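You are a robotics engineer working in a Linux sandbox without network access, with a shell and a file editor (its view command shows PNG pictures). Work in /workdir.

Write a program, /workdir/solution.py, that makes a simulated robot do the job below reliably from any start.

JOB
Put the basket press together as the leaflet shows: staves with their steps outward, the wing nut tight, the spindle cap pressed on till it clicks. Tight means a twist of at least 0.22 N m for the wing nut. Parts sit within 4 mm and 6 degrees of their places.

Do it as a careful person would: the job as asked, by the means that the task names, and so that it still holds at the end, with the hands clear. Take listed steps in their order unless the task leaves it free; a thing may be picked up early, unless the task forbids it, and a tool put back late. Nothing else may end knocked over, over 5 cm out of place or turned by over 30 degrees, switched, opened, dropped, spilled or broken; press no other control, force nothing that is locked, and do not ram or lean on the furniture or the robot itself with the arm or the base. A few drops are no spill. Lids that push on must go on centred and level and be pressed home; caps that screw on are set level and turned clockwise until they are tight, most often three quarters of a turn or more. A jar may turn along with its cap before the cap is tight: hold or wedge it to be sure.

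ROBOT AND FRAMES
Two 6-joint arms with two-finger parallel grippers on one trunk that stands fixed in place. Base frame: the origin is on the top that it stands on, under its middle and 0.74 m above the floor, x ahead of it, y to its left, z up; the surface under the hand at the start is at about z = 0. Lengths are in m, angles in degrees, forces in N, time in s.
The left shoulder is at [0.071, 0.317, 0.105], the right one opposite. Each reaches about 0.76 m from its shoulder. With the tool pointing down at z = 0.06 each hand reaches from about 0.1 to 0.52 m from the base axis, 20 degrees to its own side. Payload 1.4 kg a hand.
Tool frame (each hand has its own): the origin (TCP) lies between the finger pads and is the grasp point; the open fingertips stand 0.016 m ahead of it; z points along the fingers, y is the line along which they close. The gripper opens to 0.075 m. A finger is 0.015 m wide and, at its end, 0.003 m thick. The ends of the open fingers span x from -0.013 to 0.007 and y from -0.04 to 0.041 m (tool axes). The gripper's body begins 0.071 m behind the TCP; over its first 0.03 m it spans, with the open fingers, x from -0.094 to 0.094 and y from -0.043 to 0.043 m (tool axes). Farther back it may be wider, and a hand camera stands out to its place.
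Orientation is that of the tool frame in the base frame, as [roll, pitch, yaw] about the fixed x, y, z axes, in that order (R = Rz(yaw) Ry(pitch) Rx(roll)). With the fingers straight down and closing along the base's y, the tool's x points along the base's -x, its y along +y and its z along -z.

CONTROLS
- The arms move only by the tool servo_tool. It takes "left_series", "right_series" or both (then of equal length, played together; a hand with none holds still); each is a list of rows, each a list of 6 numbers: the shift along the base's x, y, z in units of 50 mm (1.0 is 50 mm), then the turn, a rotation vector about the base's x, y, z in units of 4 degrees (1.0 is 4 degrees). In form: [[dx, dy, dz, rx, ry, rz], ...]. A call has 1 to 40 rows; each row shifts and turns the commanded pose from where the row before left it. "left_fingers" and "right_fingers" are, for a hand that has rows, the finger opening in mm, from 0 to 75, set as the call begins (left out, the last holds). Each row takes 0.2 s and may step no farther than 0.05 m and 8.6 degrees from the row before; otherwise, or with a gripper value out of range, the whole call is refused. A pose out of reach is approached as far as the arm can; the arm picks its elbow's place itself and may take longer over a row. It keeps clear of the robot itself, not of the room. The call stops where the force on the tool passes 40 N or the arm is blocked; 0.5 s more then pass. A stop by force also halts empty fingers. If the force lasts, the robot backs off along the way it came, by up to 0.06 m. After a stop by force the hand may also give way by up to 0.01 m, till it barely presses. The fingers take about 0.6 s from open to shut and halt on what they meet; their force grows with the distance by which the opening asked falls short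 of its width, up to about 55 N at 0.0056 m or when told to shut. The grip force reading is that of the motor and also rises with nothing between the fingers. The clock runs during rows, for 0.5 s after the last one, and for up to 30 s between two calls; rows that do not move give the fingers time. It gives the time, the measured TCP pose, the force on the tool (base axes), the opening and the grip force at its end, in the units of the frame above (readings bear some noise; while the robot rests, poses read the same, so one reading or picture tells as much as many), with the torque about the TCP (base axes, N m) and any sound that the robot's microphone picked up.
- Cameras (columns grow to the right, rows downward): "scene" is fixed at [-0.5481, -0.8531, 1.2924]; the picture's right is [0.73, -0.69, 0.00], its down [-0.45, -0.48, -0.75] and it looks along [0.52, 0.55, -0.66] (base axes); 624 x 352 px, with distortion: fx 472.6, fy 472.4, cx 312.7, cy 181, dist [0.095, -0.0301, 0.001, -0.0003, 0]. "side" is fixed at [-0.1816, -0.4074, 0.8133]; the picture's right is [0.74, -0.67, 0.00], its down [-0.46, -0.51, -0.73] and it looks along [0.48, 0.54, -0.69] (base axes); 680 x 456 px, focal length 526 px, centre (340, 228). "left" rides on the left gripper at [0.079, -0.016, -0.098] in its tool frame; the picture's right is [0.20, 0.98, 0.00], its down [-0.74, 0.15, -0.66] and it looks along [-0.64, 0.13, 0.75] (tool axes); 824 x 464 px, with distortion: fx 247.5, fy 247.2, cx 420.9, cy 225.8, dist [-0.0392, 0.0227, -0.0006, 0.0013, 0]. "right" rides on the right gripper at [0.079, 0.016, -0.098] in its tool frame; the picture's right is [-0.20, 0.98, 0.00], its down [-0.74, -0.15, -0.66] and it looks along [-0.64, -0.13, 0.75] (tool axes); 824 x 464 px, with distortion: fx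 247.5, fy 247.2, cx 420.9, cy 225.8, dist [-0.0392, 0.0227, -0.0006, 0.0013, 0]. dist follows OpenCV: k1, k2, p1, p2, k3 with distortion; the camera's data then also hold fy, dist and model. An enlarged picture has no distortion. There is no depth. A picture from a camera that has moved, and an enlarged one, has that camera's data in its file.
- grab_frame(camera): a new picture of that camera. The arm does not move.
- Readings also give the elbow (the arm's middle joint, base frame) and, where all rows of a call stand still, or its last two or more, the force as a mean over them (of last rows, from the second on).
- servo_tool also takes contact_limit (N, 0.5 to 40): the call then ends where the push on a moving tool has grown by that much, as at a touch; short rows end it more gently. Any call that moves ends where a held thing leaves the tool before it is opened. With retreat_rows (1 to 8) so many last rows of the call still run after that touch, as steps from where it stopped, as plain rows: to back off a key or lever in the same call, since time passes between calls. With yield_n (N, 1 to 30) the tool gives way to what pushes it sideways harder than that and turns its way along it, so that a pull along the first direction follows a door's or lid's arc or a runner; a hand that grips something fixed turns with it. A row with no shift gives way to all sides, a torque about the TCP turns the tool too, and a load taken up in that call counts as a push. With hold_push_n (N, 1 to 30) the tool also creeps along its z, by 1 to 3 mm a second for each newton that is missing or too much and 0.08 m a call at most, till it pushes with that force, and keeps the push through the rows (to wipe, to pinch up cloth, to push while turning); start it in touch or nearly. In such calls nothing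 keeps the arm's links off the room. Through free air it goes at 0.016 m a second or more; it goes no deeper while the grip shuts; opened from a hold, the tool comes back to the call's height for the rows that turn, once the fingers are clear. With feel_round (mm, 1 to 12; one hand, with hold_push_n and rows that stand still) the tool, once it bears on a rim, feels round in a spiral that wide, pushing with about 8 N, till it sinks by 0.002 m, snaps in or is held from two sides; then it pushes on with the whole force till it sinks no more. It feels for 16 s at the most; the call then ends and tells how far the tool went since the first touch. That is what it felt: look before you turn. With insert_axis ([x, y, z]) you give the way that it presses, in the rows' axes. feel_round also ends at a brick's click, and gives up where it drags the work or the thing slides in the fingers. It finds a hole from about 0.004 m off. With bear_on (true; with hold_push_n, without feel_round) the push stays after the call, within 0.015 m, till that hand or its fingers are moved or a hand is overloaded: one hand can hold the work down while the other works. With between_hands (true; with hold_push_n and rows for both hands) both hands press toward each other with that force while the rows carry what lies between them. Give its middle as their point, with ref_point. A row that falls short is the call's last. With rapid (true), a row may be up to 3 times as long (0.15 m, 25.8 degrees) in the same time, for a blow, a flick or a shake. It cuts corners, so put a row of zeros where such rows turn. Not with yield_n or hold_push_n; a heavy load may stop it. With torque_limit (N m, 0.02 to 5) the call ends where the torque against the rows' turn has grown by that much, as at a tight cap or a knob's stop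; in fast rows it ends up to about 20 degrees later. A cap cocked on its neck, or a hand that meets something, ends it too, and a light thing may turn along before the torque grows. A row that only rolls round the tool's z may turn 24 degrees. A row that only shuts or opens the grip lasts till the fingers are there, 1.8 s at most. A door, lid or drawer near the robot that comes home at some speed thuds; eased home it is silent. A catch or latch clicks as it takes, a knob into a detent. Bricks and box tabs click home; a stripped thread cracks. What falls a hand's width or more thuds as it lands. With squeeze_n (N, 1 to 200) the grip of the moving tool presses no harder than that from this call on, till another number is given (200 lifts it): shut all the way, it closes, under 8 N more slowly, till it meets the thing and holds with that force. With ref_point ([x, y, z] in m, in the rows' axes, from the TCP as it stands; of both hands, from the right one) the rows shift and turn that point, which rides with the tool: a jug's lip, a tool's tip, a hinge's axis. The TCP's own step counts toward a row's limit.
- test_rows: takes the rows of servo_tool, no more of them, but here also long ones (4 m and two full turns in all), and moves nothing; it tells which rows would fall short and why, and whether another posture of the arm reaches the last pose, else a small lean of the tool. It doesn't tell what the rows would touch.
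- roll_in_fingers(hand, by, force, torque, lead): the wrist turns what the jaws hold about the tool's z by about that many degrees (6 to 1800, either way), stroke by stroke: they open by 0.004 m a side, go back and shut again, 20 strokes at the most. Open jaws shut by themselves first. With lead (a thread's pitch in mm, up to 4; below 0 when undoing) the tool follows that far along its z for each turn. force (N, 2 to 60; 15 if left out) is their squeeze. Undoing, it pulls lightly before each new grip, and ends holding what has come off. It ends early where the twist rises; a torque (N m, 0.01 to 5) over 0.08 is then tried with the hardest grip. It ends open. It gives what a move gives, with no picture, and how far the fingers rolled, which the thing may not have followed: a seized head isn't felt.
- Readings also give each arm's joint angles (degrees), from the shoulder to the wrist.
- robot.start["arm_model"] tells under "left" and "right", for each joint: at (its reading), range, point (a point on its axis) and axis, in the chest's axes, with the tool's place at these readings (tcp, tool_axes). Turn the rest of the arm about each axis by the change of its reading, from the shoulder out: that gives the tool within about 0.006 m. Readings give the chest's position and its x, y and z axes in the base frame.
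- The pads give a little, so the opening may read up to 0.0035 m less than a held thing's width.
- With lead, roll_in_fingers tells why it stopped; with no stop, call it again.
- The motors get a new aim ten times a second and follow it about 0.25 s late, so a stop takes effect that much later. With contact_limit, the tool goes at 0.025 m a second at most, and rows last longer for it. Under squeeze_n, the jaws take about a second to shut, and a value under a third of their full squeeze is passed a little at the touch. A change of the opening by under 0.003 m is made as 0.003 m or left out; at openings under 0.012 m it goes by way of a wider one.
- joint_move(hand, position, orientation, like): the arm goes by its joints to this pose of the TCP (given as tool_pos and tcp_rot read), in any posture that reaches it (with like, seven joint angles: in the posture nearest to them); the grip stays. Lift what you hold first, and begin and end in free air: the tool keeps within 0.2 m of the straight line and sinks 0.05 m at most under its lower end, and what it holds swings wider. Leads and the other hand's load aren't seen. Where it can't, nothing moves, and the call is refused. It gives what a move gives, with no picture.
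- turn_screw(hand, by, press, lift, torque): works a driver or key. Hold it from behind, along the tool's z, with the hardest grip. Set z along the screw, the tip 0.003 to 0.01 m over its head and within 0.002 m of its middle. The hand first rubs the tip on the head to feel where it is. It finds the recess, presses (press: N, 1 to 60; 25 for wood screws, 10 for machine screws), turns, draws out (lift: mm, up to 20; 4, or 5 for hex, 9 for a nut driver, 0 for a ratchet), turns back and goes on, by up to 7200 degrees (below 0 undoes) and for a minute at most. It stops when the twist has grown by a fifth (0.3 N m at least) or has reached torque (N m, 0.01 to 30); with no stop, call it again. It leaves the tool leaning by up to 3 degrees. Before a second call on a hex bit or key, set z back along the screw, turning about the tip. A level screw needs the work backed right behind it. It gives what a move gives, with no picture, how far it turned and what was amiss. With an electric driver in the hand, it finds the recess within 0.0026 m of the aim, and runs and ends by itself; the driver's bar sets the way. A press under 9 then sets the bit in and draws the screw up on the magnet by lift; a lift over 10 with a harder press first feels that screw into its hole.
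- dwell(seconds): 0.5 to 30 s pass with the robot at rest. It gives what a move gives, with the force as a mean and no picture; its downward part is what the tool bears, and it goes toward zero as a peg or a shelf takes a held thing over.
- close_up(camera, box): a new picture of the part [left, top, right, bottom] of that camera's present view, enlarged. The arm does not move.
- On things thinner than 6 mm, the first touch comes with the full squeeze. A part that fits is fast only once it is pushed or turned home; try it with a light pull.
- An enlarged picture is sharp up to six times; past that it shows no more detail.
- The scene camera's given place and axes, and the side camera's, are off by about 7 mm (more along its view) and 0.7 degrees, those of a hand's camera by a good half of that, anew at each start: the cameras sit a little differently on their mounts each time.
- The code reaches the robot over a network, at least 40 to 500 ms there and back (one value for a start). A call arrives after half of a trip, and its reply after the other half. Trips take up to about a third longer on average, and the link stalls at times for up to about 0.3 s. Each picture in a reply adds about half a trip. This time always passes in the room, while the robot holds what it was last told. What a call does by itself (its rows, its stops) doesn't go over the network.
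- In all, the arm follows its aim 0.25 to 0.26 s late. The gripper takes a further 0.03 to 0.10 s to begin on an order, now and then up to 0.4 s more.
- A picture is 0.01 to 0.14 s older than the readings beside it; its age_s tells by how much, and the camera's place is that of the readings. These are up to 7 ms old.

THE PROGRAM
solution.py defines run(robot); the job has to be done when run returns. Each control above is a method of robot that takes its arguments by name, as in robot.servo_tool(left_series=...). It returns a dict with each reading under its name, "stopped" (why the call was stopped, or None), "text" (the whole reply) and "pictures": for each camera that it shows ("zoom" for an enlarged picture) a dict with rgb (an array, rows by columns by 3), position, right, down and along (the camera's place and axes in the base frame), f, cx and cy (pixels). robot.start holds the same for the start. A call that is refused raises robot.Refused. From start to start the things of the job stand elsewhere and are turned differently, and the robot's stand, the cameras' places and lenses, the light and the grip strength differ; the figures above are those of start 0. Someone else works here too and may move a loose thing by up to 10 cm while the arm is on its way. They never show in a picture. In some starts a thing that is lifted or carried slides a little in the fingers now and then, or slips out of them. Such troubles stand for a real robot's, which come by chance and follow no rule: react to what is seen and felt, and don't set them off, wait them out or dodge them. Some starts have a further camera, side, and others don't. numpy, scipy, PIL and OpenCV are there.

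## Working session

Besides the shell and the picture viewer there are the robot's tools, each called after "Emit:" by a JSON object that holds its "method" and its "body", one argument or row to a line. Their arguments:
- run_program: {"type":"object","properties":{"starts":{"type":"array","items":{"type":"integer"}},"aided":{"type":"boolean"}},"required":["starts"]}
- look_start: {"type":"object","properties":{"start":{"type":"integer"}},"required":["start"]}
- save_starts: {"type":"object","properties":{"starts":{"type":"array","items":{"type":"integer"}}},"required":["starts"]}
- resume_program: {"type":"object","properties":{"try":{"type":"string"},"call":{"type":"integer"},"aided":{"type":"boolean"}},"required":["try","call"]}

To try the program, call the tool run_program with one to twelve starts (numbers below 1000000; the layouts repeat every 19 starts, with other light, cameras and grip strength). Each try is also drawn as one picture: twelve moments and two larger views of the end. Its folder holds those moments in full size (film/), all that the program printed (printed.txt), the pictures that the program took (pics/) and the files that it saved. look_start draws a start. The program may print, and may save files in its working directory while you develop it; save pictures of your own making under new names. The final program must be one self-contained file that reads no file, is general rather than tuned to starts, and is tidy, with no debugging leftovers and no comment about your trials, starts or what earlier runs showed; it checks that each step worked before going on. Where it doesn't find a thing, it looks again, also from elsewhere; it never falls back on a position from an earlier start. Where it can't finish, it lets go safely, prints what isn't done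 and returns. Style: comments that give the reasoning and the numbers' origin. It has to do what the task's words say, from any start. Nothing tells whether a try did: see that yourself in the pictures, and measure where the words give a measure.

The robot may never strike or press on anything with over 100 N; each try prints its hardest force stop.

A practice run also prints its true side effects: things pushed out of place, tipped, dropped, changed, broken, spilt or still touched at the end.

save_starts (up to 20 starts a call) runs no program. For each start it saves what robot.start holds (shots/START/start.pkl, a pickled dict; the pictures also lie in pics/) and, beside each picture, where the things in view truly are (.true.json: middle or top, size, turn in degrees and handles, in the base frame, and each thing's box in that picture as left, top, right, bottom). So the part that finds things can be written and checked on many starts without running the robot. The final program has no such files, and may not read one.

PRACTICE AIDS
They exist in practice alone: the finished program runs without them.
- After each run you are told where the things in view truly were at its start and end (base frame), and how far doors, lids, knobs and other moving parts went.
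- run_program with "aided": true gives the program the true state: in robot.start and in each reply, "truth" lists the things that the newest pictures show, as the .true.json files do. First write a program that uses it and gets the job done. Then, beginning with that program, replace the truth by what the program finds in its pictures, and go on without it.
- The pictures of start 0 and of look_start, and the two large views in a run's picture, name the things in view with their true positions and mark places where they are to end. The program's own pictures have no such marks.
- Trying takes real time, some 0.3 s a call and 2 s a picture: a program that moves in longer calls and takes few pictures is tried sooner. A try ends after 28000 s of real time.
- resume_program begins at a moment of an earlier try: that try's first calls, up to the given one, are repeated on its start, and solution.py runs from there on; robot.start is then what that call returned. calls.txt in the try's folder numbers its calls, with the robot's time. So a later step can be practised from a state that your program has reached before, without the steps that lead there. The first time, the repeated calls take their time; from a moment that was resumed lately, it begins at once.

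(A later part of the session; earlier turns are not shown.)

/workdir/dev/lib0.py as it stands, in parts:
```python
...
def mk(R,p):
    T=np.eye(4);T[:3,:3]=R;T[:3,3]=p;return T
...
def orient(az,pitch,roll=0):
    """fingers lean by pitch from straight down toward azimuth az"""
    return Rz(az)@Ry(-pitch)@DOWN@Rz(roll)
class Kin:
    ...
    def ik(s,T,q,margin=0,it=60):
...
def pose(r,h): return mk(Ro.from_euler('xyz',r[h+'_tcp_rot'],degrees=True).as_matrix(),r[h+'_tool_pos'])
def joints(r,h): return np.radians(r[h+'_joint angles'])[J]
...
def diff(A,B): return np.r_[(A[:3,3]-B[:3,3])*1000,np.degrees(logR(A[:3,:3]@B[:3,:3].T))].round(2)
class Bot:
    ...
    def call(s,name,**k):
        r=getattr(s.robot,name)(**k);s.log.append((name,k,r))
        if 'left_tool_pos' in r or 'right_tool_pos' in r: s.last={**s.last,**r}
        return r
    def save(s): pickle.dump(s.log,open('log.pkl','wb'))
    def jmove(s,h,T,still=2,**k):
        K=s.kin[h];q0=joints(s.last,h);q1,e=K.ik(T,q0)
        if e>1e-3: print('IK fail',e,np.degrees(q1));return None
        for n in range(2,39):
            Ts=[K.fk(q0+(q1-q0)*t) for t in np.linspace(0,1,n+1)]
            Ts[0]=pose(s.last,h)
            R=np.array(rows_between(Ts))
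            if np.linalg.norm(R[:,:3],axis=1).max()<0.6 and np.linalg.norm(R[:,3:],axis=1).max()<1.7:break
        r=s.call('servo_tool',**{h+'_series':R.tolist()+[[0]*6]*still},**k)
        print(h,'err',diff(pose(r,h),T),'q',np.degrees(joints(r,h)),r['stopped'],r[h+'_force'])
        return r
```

View /workdir/runs/003_start0/film.png

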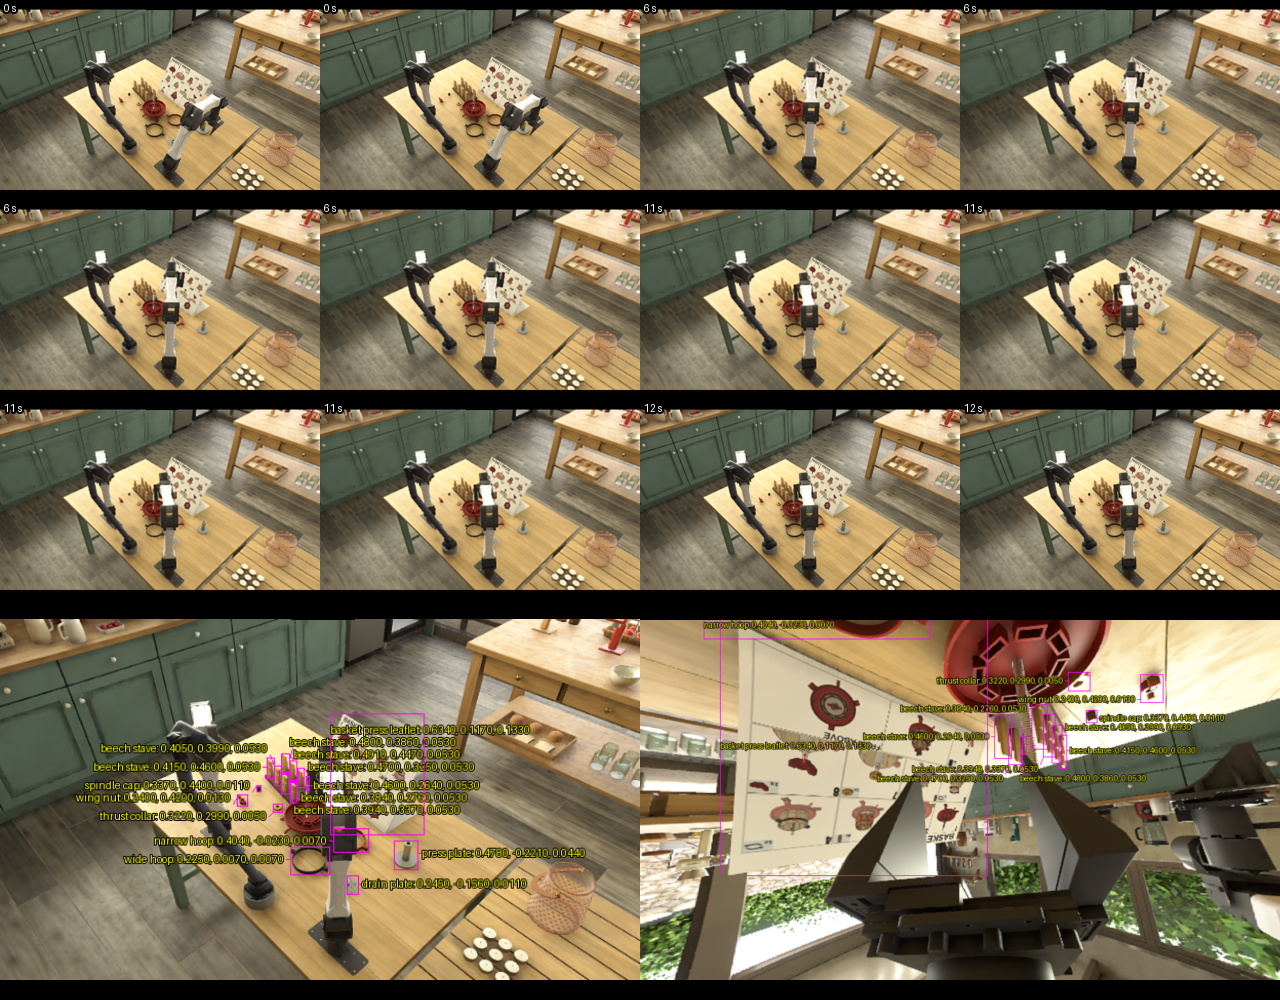

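```bash
cd /workdir; cat >> dev/lib0.py <<'EOF'
def campose(p): return mk(Ro.from_matrix(np.array([p['right'],p['down'],p['along']]).T).as_matrix(),p['position'])
def proj(p,X,T=None):
    T=campose(p) if T is None else T
    c=(np.atleast_2d(X)-T[:3,3])@T[:3,:3];x=c[:,0]/c[:,2];y=c[:,1]/c[:,2]
    if 'dist' in p:
        k1,k2,p1,p2,k3=p['dist'];r2=x*x+y*y;g=1+k1*r2+k2*r2*r2+k3*r2**3
        x,y=x*g+2*p1*x*y+p2*(r2+2*x*x),y*g+p1*(r2+2*y*y)+2*p2*x*y
    return np.c_[p['cx']+p['f']*x,p['cy']+p.get('fy',p['f'])*y]
def grab(b,cam):
    b.pic=b.call('grab_frame',camera=cam)['pictures'][cam];return b.pic
def zoomat(b,h,X,half):
    p=b.pic;H,W=p['rgb'].shape[:2]
    u,v=proj(p,X)[0];w=half*p['f']/((np.array(X)-p['position'])@p['along']);hh=w*H/W
    u=np.clip(u,w,W-w);v=np.clip(v,hh,H-hh)
    box=[int(max(0,u-w)),int(max(0,v-hh)),int(min(W,u+w)),int(min(H,v+hh))]
    return b.call('close_up',camera=h,box=box)['pictures']['zoom']
EOF
cat > dev/e2.py <<'EOF'
def run(robot):
    b=Bot(robot)
    b.jmove('right',mk(orient(10,30),[0.42,-0.25,0.22]))
    b.jmove('right',mk(orient(20,30),[0.47,-0.04,0.19]))
    grab(b,'right')
    zoomat(b,'right',[0.59,0.01,0.045],0.09)
    zoomat(b,'right',[0.595,0.14,0.045],0.09)
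    zoomat(b,'right',[0.65,0.07,0.19],0.09)
    for az,p,pos,roll in ((60,15,[0.33,-0.02,0.15],0),(80,15,[0.36,0.04,0.14],0),(100,20,[0.39,0.04,0.15],0),(45,12,[0.28,0.04,0.15],0)):
        b.jmove('right',mk(orient(az,p,roll),pos));grab(b,'right');zoomat(b,'right',[0.37,0.15,0.08],0.2)
    b.jmove('right',mk(orient(0,20),[0.3,-0.2,0.2]))
    b.jmove('left',mk(orient(20,20),[0.3,0.4,0.2]))
    for az,p,pos,roll in ((0,10,[0.33,0.36,0.15],0),(-20,15,[0.33,0.22,0.19],0),(-40,10,[0.30,0.21,0.16],0),(0,10,[0.30,0.15,0.16],0),(-30,10,[0.33,0.23,0.16],50)):
        b.jmove('left',mk(orient(az,p,roll),pos));grab(b,'left');zoomat(b,'left',[0.37,0.15,0.06],0.18)
    b.save()
EOF
cat dev/lib0.py dev/e2.py > solution.py
```

```text
(no output)
```

Emit:
{"method": "run_program", "body": {
  "starts": [0],
  "aided": true
}}

```text
start 0: the program ran to its end; ended at 37 s after 34 calls; force stops 0; side effects: none; picture: runs/004_start0/film.png
truly, at the start (base frame, m): drain plate middle [0.245, -0.156, 0.011], turned -74.0 degrees; beech stave middle [0.415, 0.46, 0.053], turned 80.0 degrees; beech stave middle [0.405, 0.399, 0.053], turned 80.0 degrees; beech stave middle [0.394, 0.337, 0.053], turned 80.0 degrees; beech stave middle [0.384, 0.276, 0.053], turned 80.0 degrees; beech stave middle [0.491, 0.447, 0.053], turned -100.0 degrees; beech stave middle [0.48, 0.386, 0.053], turned -100.0 degrees; beech stave middle [0.47, 0.325, 0.053], turned -100.0 degrees; beech stave middle [0.46, 0.264, 0.053], turned -100.0 degrees; wide hoop middle [0.225, 0.007, 0.007], turned -78.0 degrees; narrow hoop middle [0.404, -0.023, 0.007], turned -82.0 degrees; press plate middle [0.478, -0.221, 0.044], turned -120.0 degrees; thrust collar middle [0.322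, 0.299, 0.005], turned -67.0 degrees; wing nut middle [0.24, 0.42, 0.013], turned -96.0 degrees; spindle cap middle [0.337, 0.44, 0.011], turned -69.0 degrees; tea light middle [0.41, -0.59, 0.028], turned 114.0 degrees
truly, at the end (base frame, m): drain plate middle [0.245, -0.156, 0.011], turned -74.0 degrees; beech stave middle [0.415, 0.46, 0.053], turned 80.0 degrees; beech stave middle [0.405, 0.399, 0.053], turned 80.0 degrees; beech stave middle [0.394, 0.337, 0.053], turned 80.0 degrees; beech stave middle [0.384, 0.276, 0.053], turned 80.0 degrees; beech stave middle [0.491, 0.447, 0.053], turned -100.0 degrees; beech stave middle [0.48, 0.386, 0.053], turned -100.0 degrees; beech stave middle [0.47, 0.325, 0.053], turned -100.0 degrees; beech stave middle [0.46, 0.264, 0.053], turned -100.0 degrees; wide hoop middle [0.225, 0.007, 0.007], turned -78.0 degrees; narrow hoop middle [0.404, -0.023, 0.007], turned -82.0 degrees; press plate middle [0.478, -0.221, 0.044], turned -120.0 degrees; thrust collar middle [0.322, 0.299, 0.005], turned -67.0 degrees; wing nut middle [0.24, 0.42, 0.013], turned -96.0 degrees; spindle cap middle [0.337, 0.44, 0.011], turned -69.0 degrees; stave holder middle [0.437, 0.362, 0.01], turned -100.0 degrees
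right err [ 0.6  -2.5  -2.9  -0.12  0.69 -0.7 ] q [ 7.3  5.5 79.7 65.5 89.  -1.8] None [0.8, -0.4, 1.3]
right err [-1.7   2.4   6.6   0.67 -0.82  1.1 ] q [33.8 34.9 44.5 70.2 96.2 11.1] None [-1.8, -1.0, -1.0]
right err [ 4.    0.5  -7.2  -1.25 -0.16 -0.8 ] q [ 46.1  24.   70.5  71.7  87.6 -12.9] None [0.6, 1.2, 1.0]
right err [-1.2  -2.2   7.    0.8  -0.63 -0.23] q [ 48.4  40.8  43.   82.2  82.2 -30.4] None [-1.4, -0.3, -1.0]
IK fail 0.054165470877452535 [ 44.309   58.7975   7.3641  88.      73.5927 -53.9535]
right err [-2.1   1.8  -7.9  -0.52  1.61  0.96] q [56.8 31.7 59.  78.9 91.2 10.8] None [0.6, 1.5, -0.1]
right err [ 1.    1.7   1.9   0.19 -0.6   0.67] q [24.3 -8.5 94.5 74.9 97.9 22.3] None [1.5, 1.4, 0.7]
left err [-3.6  -0.9  -5.4  -0.26  1.29 -0.23] q [-22.7  -9.   96.5  73.8  89.2  -2.9] None [0.2, 0.5, -0.1]
left err [-0.5   2.5   8.3   0.11 -1.3   1.02] q [-12.6   0.6  95.6  72.8  87.8 -11.4] None [0.1, -0.1, -0.5]
left err [ 3.7  -0.9  -6.4  -0.31  0.54 -1.13] q [16.2  0.5 90.  75.  88.3 -4.7] None [-0.2, -0.1, 0.0]
left err [ 3.6   0.8   2.9   0.19 -0.54  1.19] q [ 21.3  -2.2  97.2  75.1  87.4 -17.4] None [1.0, -0.2, 1.2]
left err [-4.6   0.6  -0.4  -0.49 -0.09 -1.29] q [30.7  2.  93.8 75.2 94.5 29.1] None [-0.5, 0.3, -0.4]
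left err [ 2.4  -2.1  -0.6   0.5   0.08  0.93] q [ 21.9  -1.6  98.1  73.9  89.2 -57.1] None [0.5, -0.1, 1.0]
```

```bash
cd /workdir; ls runs/004_start0/pics/*.png; cat > dev/mont.py <<'EOF'
import sys,cv2,numpy as np
# usage: mont.py out cols scale rot files...
out=sys.argv[1];cols=int(sys.argv[2]);sc=float(sys.argv[3]);rot=int(sys.argv[4])
ims=[]
for f in sys.argv[5:]:
    im=cv2.imread(f)
    if rot: im=im[::-1,::-1]
    im=cv2.resize(im,None,fx=sc,fy=sc,interpolation=cv2.INTER_AREA)
    cv2.putText(im,f.split('/')[-1][:-4],(3,14),0,0.5,(255,255,0),1);ims.append(im)
H=max(i.shape[0] for i in ims);W=max(i.shape[1] for i in ims)
rows=(len(ims)+cols-1)//cols
M=np.zeros((H*rows,W*cols,3),np.uint8)
for k,i in enumerate(ims): M[k//cols*H:k//cols*H+i.shape[0],k%cols*W:k%cols*W+i.shape[1]]=i
cv2.imwrite(out,M)
EOF
python3 dev/mont.py pics/m.png 2 1 1 $(ls runs/004_start0/pics/*.png | sed -n 5,8p)
```

```text
runs/004_start0/pics/000_left.png
runs/004_start0/pics/000_right.png
runs/004_start0/pics/000_scene.png
runs/004_start0/pics/000_side.png
runs/004_start0/pics/004_right.png
runs/004_start0/pics/005_zoom.png
runs/004_start0/pics/006_zoom.png
runs/004_start0/pics/007_zoom.png
runs/004_start0/pics/009_right.png
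runs/004_start0/pics/010_zoom.png
runs/004_start0/pics/013_right.png
runs/004_start0/pics/014_zoom.png
runs/004_start0/pics/015_right.png
runs/004_start0/pics/016_zoom.png
runs/004_start0/pics/018_right.png
runs/004_start0/pics/019_zoom.png
runs/004_start0/pics/024_left.png
runs/004_start0/pics/025_zoom.png
runs/004_start0/pics/028_left.png
runs/004_start0/pics/029_zoom.png
runs/004_start0/pics/031_left.png
runs/004_start0/pics/032_zoom.png
runs/004_start0/pics/035_left.png
runs/004_start0/pics/036_zoom.png
runs/004_start0/pics/039_left.png
runs/004_start0/pics/040_zoom.png
```

View /workdir/pics/m.png

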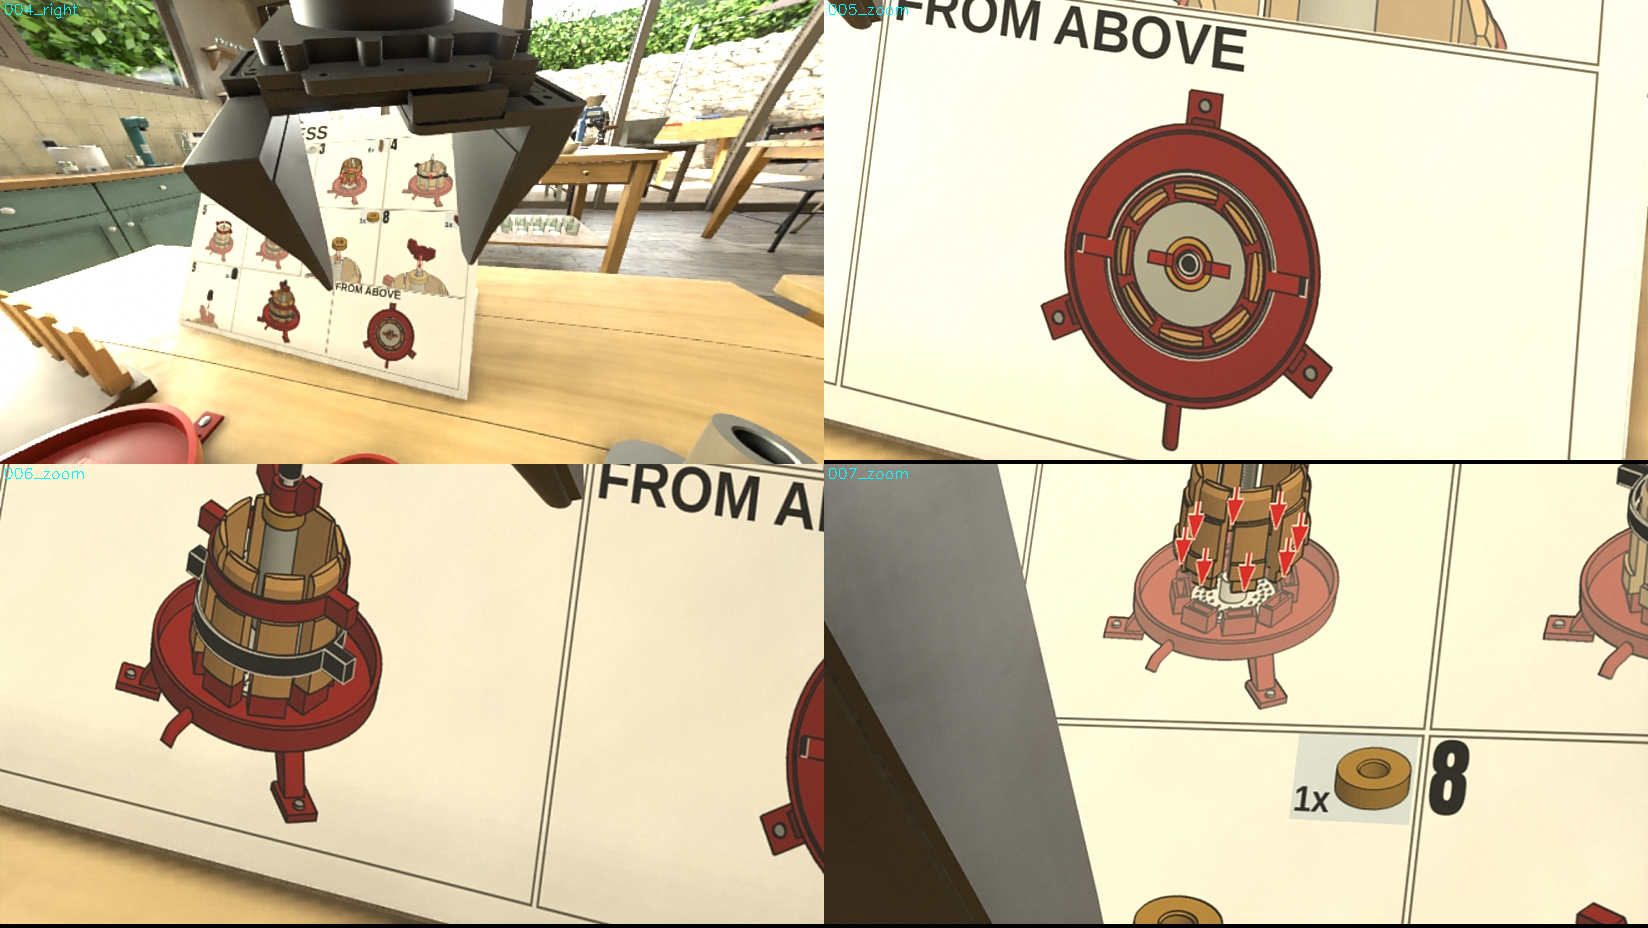

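```bash
cd /workdir/runs/004_start0/pics; python3 /workdir/dev/mont.py /workdir/pics/m.png 2 1 1 009_right.png 010_zoom.png 013_right.png 019_zoom.png 024_left.png 029_zoom.png 035_left.png 036_zoom.png
```

```text
(no output)
```

View /workdir/pics/m.png

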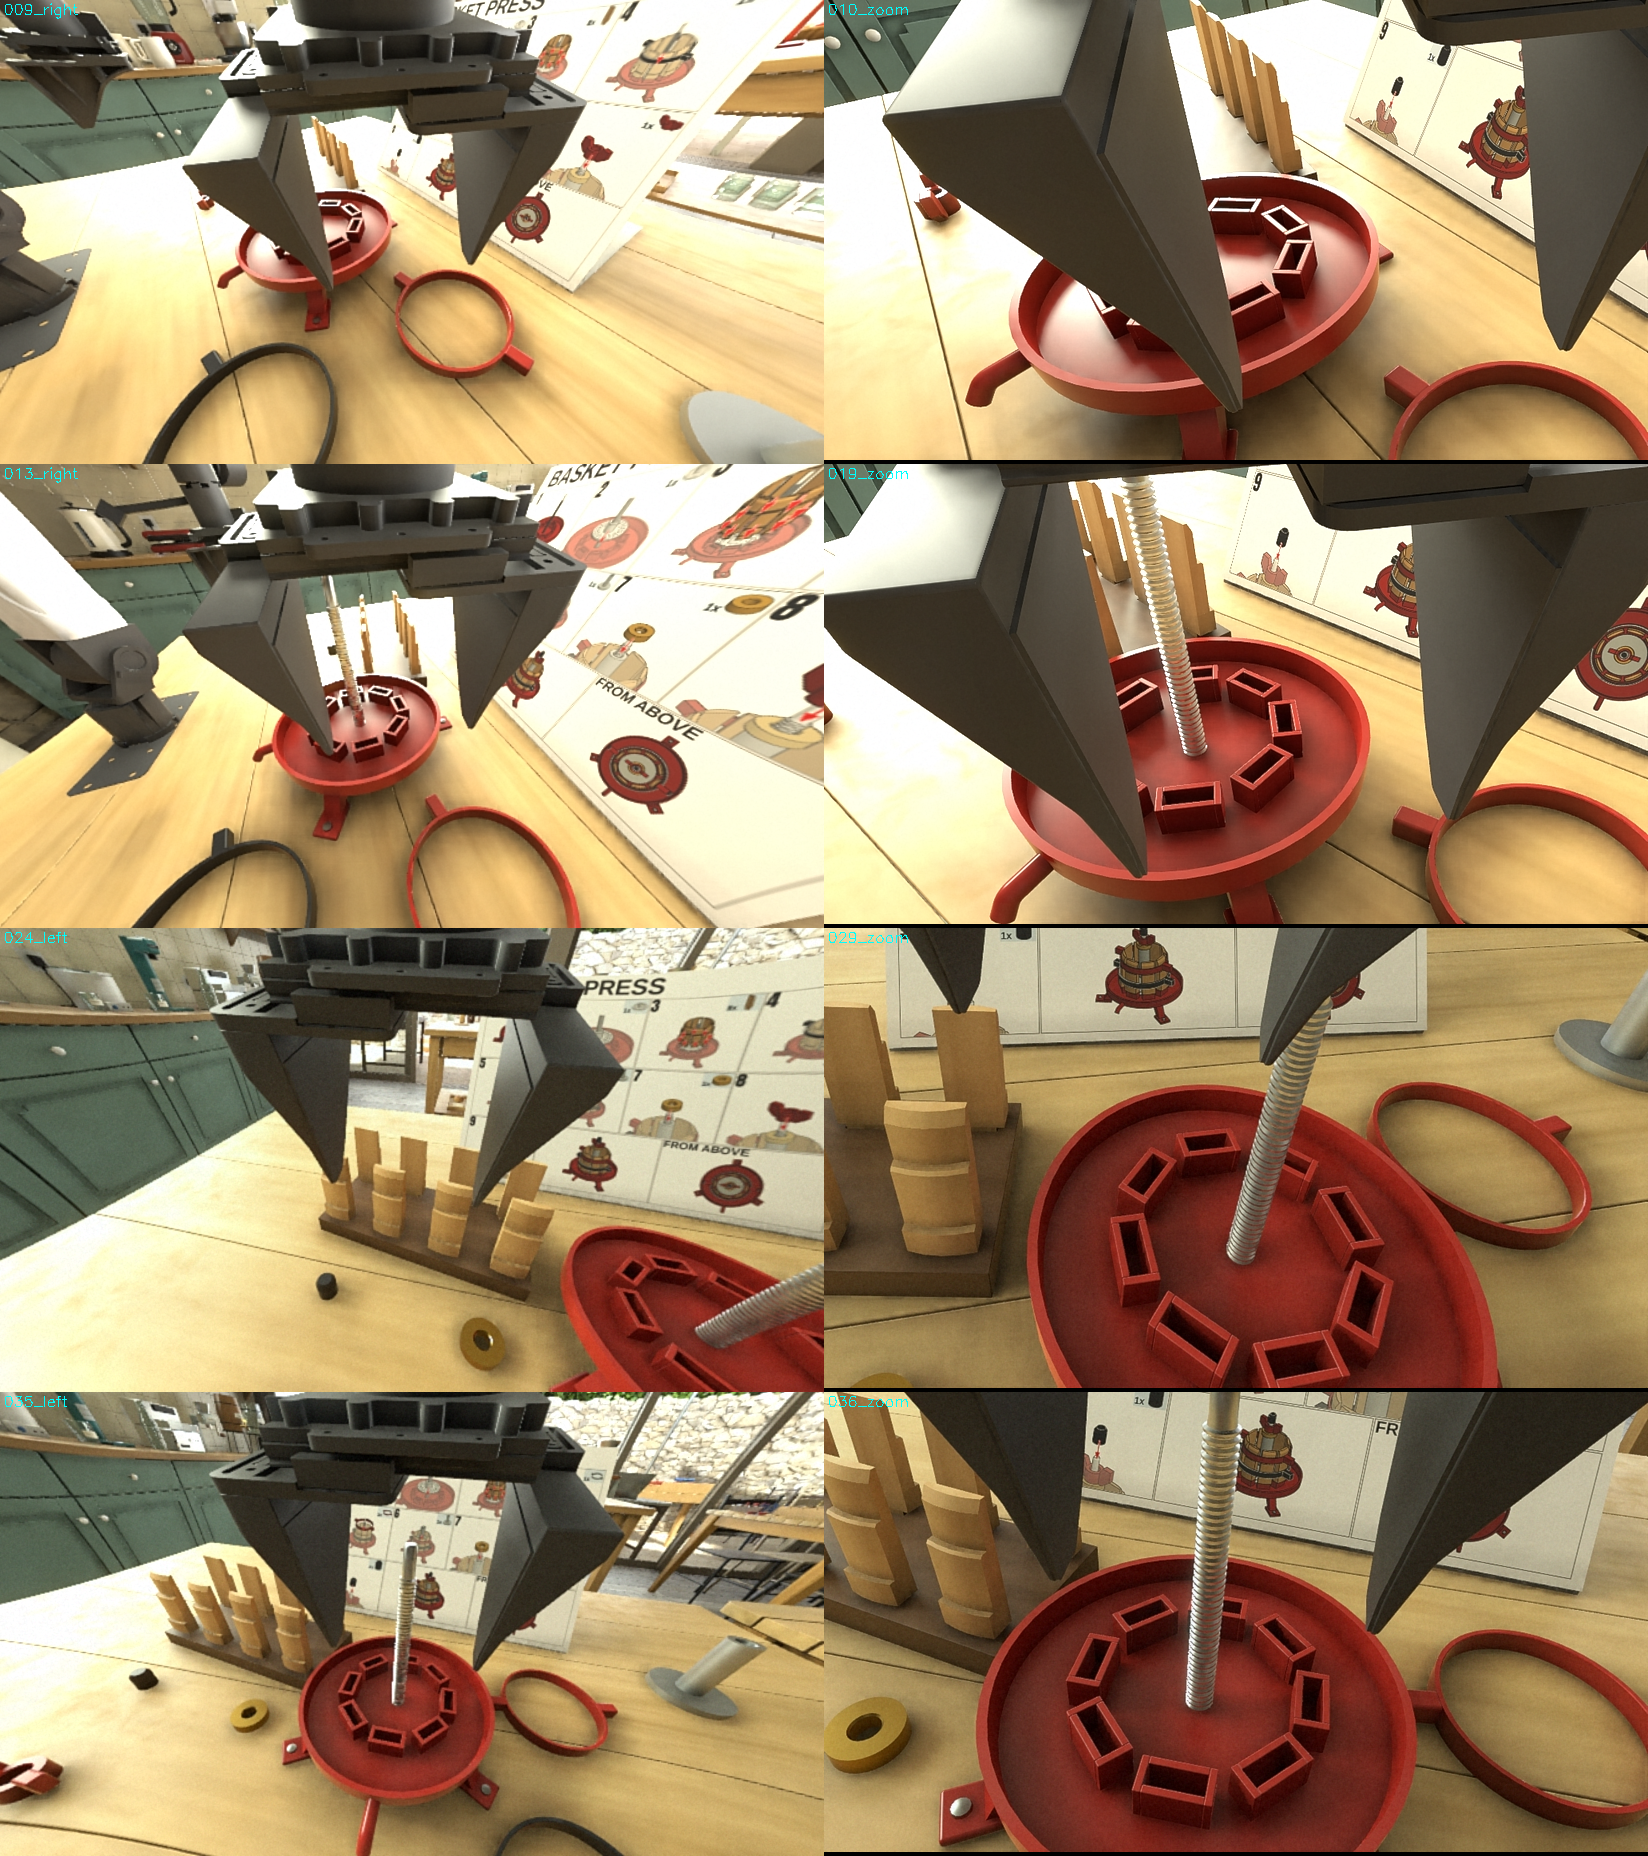

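```bash
cd /workdir; cat > dev/m1.py <<'EOF'
import sys,json;sys.path.insert(0,'dev')
from lib0 import *
def load(f):
    p=json.load(open(f+'.json'));p={k:np.array(v) if isinstance(v,list) else v for k,v in p.items()};p['rgb']=cv2.imread(f+'.png')[:,:,::-1].copy();return p
def ray(p,uv): 
    d=p['along']+p['right']*(uv[0]-p['cx'])/p['f']+p['down']*(uv[1]-p['cy'])/p['f'];return d
def unp(p,uv,z):
    d=ray(p,uv);return p['position']+d*(z-p['position'][2])/d[2]
def hgt(p,uv,xy):
    d=ray(p,uv);t=(np.array(xy)-p['position'][:2])@d[:2]/(d[:2]@d[:2]);return p['position']+t*d
if __name__=='__main__':
    p=load('runs/002_start0/pics/006_zoom')
    print('collar',unp(p,(138,135),0.010))
    a=unp(p,(172,211),0.005);b=unp(p,(391,392),0.005);print(a,b,np.linalg.norm(a-b)/3**.5)
    m=(a+b)/2;n=np.cross(b-a,[0,0,1]);n/=np.linalg.norm(n);n*=np.sign(n[0]);c=m+n*np.linalg.norm(a-b)/3**.5/2;print('centre',c,np.degrees(np.arctan2(n[1],n[0])))
    print('floor',hgt(p,(346,214),c[:2]),'rim',hgt(p,(347,197),c[:2]),'sock',hgt(p,(346,191),c[:2]))
    for z in(0.05,):
        print([unp(p,uv,z)-c for uv in((181,205),(512,205),(346,86),(346,320))])
    print([unp(p,uv,0.05)-c for uv in((316,246),(370,246),(316,265),(370,265),(322,250),(364,250),(322,261))])
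    p=load('runs/002_start0/pics/007_zoom')
    print('top',hgt(p,(472,263),c[:2]),hgt(p,(472,303),c[:2]),hgt(p,(459,303),c[:2]),hgt(p,(486,303),c[:2]),hgt(p,(463,283),c[:2]),hgt(p,(483,283),c[:2]))
EOF
python3 dev/m1.py
```

```text
collar [0.3102 0.3013 0.01  ]
[0.2886 0.2431 0.005 ] [0.2903 0.0637 0.005 ] 0.10353532631619598
centre [0.3412 0.1539 0.005 ] 0.5583058175275178
floor [0.341  0.1542 0.0342] rim [0.3413 0.1539 0.0474] sock [0.3408 0.1543 0.0519]
[array([-0.0724,  0.0532,  0.045 ]), array([ 0.0602, -0.0658,  0.045 ]), array([0.0586, 0.0648, 0.045 ]), array([-0.0619, -0.0669,  0.045 ])]
[array([-0.0386, -0.018 ,  0.045 ]), array([-0.0174, -0.037 ,  0.045 ]), array([-0.0477, -0.0282,  0.045 ]), array([-0.0267, -0.0471,  0.045 ]), array([-0.0382, -0.0223,  0.045 ]), array([-0.0217, -0.037 ,  0.045 ]), array([-0.0435, -0.0282,  0.045 ])]
top [0.3404 0.1547 0.1889] [0.3405 0.1546 0.1652] [0.3361 0.1586 0.1652] [0.3452 0.1502 0.1654] [0.3374 0.1574 0.1771] [0.3441 0.1512 0.1772]
```

```bash
cd /workdir; python3 - <<'EOF'
s=open('dev/lib0.py').read()
s=s.replace("""q0=joints(s.last,h);q1,e=K.ik(T,q0)""","""q0=K.ik(s.cmd[h],joints(s.last,h))[0];q1,e=K.ik(T,q0,margin=1.5)""")
s=s.replace("Ts[0]=pose(s.last,h)","Ts[0]=s.cmd[h]")
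s=s.replace("""        print(h,'err',diff""","""        s.cmd[h]=T
        print(h,'dq',np.degrees(joints(r,h)-q1).round(2),'err',diff""")
open('dev/lib0.py','w').write(s)
EOF
cat > dev/e3.py <<'EOF'
def run(robot):
    b=Bot(robot);h='left'
    b.jmove(h,mk(orient(50,20),[0.2,0.55,0.2]))
    P=np.array([0.31,0.38,0.22]);grab(b,'side');d=b.pic['position']-P
    az=np.degrees(np.arctan2(d[1],d[0]));el=np.degrees(np.arcsin(d[2]/np.linalg.norm(d)));print(az,el)
    for roll,w in((0,75),(0,0),(90,0),(-90,75)):
        b.jmove(h,mk(orient(az,el,roll),P),left_fingers=w,still=5)
        R=b.cmd[h][:3,:3]
        zoomat(b,'side',P-R[:,2]*0.1,0.22);zoomat(b,'side',P-R[:,2]*0.03,0.1)
    T=mk(orient(-10,10),[0.27,0.25,0.16]);b.jmove(h,T)
    # small steps
    for ax in (2,0,1):
        for k in [1]*10+[-1]*14+[1]*4:
            T=T.copy();T[ax,3]+=0.001*k
            row=[0]*6;row[ax]=0.02*k
            r=b.call('servo_tool',left_series=[row]);b.cmd[h]=T
            q=b.kin[h].ik(T,joints(r,h))[0];qm=b.kin[h].ik(pose(r,h),joints(r,h))[0]
            print(ax,k,diff(pose(r,h),T),np.degrees(qm-q).round(2),r['left_force'],r['time_s'])
    r=b.call('dwell',seconds=5);print(diff(pose(r,h),T))
    b.save()
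EOF
cat dev/lib0.py dev/e3.py > solution.py
```

```text
(no output)
```

Emit:
{"method": "run_program", "body": {
  "starts": [17],
  "aided": true
}}

```text
start 17: the program ran to its end; ended at 97 s after 100 calls; force stops 0; side effects: none; picture: runs/005_start17/film.png
truly, at the start (base frame, m): drain plate middle [0.312, -0.225, 0.011], turned -94.0 degrees; beech stave middle [0.313, 0.491, 0.053], turned 108.0 degrees; beech stave middle [0.333, 0.432, 0.053], turned 108.0 degrees; beech stave middle [0.352, 0.373, 0.053], turned 108.0 degrees; beech stave middle [0.371, 0.314, 0.053], turned 108.0 degrees; beech stave middle [0.386, 0.515, 0.053], turned -72.0 degrees; beech stave middle [0.406, 0.456, 0.053], turned -72.0 degrees; beech stave middle [0.425, 0.397, 0.053], turned -72.0 degrees; beech stave middle [0.444, 0.338, 0.053], turned -72.0 degrees; wide hoop middle [0.174, -0.004, 0.007], turned -107.0 degrees; narrow hoop middle [0.418, -0.001, 0.007], turned -72.0 degrees; press plate middle [0.454, -0.246, 0.044], turned -90.0 degrees; thrust collar middle [0.143, 0.227, 0.005], turned -56.0 degrees; wing nut middle [0.25, 0.431, 0.013], turned -103.0 degrees; spindle cap middle [0.199, 0.503, 0.011], turned -98.0 degrees; stave holder middle [0.379, 0.415, 0.01], turned -72.0 degrees
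truly, at the end (base frame, m): drain plate middle [0.312, -0.225, 0.011], turned -94.0 degrees; beech stave middle [0.313, 0.491, 0.053], turned 108.0 degrees; beech stave middle [0.333, 0.432, 0.053], turned 108.0 degrees; beech stave middle [0.352, 0.373, 0.053], turned 108.0 degrees; beech stave middle [0.371, 0.314, 0.053], turned 108.0 degrees; beech stave middle [0.386, 0.515, 0.053], turned -72.0 degrees; beech stave middle [0.406, 0.456, 0.053], turned -72.0 degrees; beech stave middle [0.425, 0.397, 0.053], turned -72.0 degrees; beech stave middle [0.444, 0.338, 0.053], turned -72.0 degrees; wide hoop middle [0.174, -0.004, 0.007], turned -107.0 degrees; narrow hoop middle [0.418, -0.001, 0.007], turned -72.0 degrees; press plate middle [0.454, -0.246, 0.044], turned -90.0 degrees; thrust collar middle [0.143, 0.227, 0.005], turned -56.0 degrees; wing nut middle [0.25, 0.431, 0.013], turned -103.0 degrees; spindle cap middle [0.199, 0.503, 0.011], turned -98.0 degrees; stave holder middle [0.379, 0.415, 0.01], turned -72.0 degrees
.    0.3  -0.26 -0.36  0.36] [ 0.34 -0.29  0.16 -0.27 -0.05  0.72] [-1.0, -0.7, 0.1] 73.5
1 1 [-0.1  -2.7   0.3  -0.26 -0.36  0.36] [ 0.51 -0.26  0.14 -0.28 -0.02  0.89] [-0.8, -0.4, 0.6] 74.3
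1 1 [ 0.1  -2.    0.5  -0.17 -0.38  0.38] [ 0.4  -0.24  0.07 -0.23  0.05  0.78] [0.2, -0.6, 0.2] 75.1
1 1 [ 0.2  -2.5   0.3  -0.17 -0.38  0.28] [ 0.52 -0.21  0.09 -0.28  0.06  0.81] [0.1, -0.1, 0.6] 75.9
1 1 [ 0.5  -2.5   0.3  -0.07 -0.39  0.3 ] [ 0.58 -0.14  0.04 -0.29  0.17  0.86] [-0.1, 0.7, 0.1] 76.7
1 1 [ 0.9  -1.9   0.4  -0.07 -0.39  0.3 ] [ 0.41 -0.08 -0.03 -0.29  0.13  0.7 ] [-0.2, 0.5, -0.2] 77.5
1 -1 [ 0.8  -1.1   0.4  -0.07 -0.39  0.3 ] [ 0.22 -0.14  0.01 -0.27  0.1   0.51] [0.7, -0.1, -0.1] 78.3
1 -1 [ 0.7  -0.5   0.4  -0.07 -0.39  0.2 ] [ 0.08 -0.18  0.05 -0.27  0.06  0.28] [0.5, 0.3, -0.5] 79.2
1 -1 [ 0.6   0.1   0.4  -0.07 -0.39  0.1 ] [-0.05 -0.23  0.09 -0.26  0.02  0.04] [-1.4, 0.6, -0.1] 80.0
1 -1 [ 0.6   1.    0.4  -0.07 -0.39  0.1 ] [-0.27 -0.27  0.12 -0.25 -0.02 -0.17] [0.5, -0.8, 0.5] 80.8
1 -1 [ 0.4   0.5   0.2  -0.07 -0.39 -0.1 ] [-0.13 -0.3   0.19 -0.29 -0.03 -0.23] [-0.9, 0.1, -0.5] 81.5
1 -1 [ 0.2   0.    0.4  -0.07 -0.39 -0.1 ] [ 0.01 -0.31  0.15 -0.24 -0.   -0.09] [0.6, 0.7, -0.1] 82.3
1 -1 [ 0.1   0.5   0.4  -0.17 -0.38 -0.12] [-0.18 -0.36  0.19 -0.24 -0.14 -0.28] [-0.8, 0.5, 0.3] 83.1
1 -1 [-0.5  -0.1   0.4  -0.17 -0.38 -0.12] [-0.   -0.45  0.26 -0.21 -0.1  -0.1 ] [0.2, 0.4, 0.4] 83.9
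1 -1 [-0.5   0.1   0.4  -0.26 -0.36 -0.14] [-0.12 -0.47  0.28 -0.22 -0.22 -0.22] [-0.1, 0.6, 0.1] 84.7
1 -1 [-0.5  -0.3   0.3  -0.25 -0.26 -0.14] [-0.03 -0.36  0.22 -0.16 -0.21 -0.13] [0.1, -0.3, -0.9] 85.5
1 -1 [-0.9  -0.5   0.3  -0.25 -0.26 -0.14] [ 0.05 -0.44  0.27 -0.15 -0.19 -0.05] [-0.5, 0.0, -1.1] 86.3
1 -1 [-0.9   0.1   0.3  -0.34 -0.24 -0.15] [-0.17 -0.47  0.3  -0.15 -0.33 -0.27] [-0.9, 0.0, -0.7] 87.1
1 -1 [-1.1  -0.3   0.2  -0.34 -0.24 -0.15] [-0.06 -0.5   0.35 -0.17 -0.31 -0.16] [-0.5, -0.1, -0.9] 87.9
1 -1 [-1.4  -0.2   0.2  -0.34 -0.24 -0.15] [-0.06 -0.57  0.4  -0.16 -0.31 -0.16] [-0.8, 0.2, -0.4] 88.6
1 1 [-1.4  -1.2   0.2  -0.34 -0.24 -0.15] [ 0.18 -0.51  0.36 -0.16 -0.26  0.08] [-0.9, 0.1, 0.1] 89.4
1 1 [-1.3  -1.4   0.1  -0.34 -0.24 -0.05] [ 0.22 -0.49  0.36 -0.19 -0.24  0.21] [0.1, -0.9, -0.2] 90.2
1 1 [-1.2  -2.    0.1  -0.34 -0.24  0.05] [ 0.35 -0.44  0.32 -0.2  -0.2   0.44] [-0.7, 0.0, 0.8] 91.0
1 1 [-1.   -2.3   0.   -0.34 -0.24  0.15] [ 0.4  -0.38  0.3  -0.23 -0.18  0.59] [-0.3, -0.5, 0.3] 91.8
[-0.9  -2.2   0.1  -0.34 -0.24  0.15]
```

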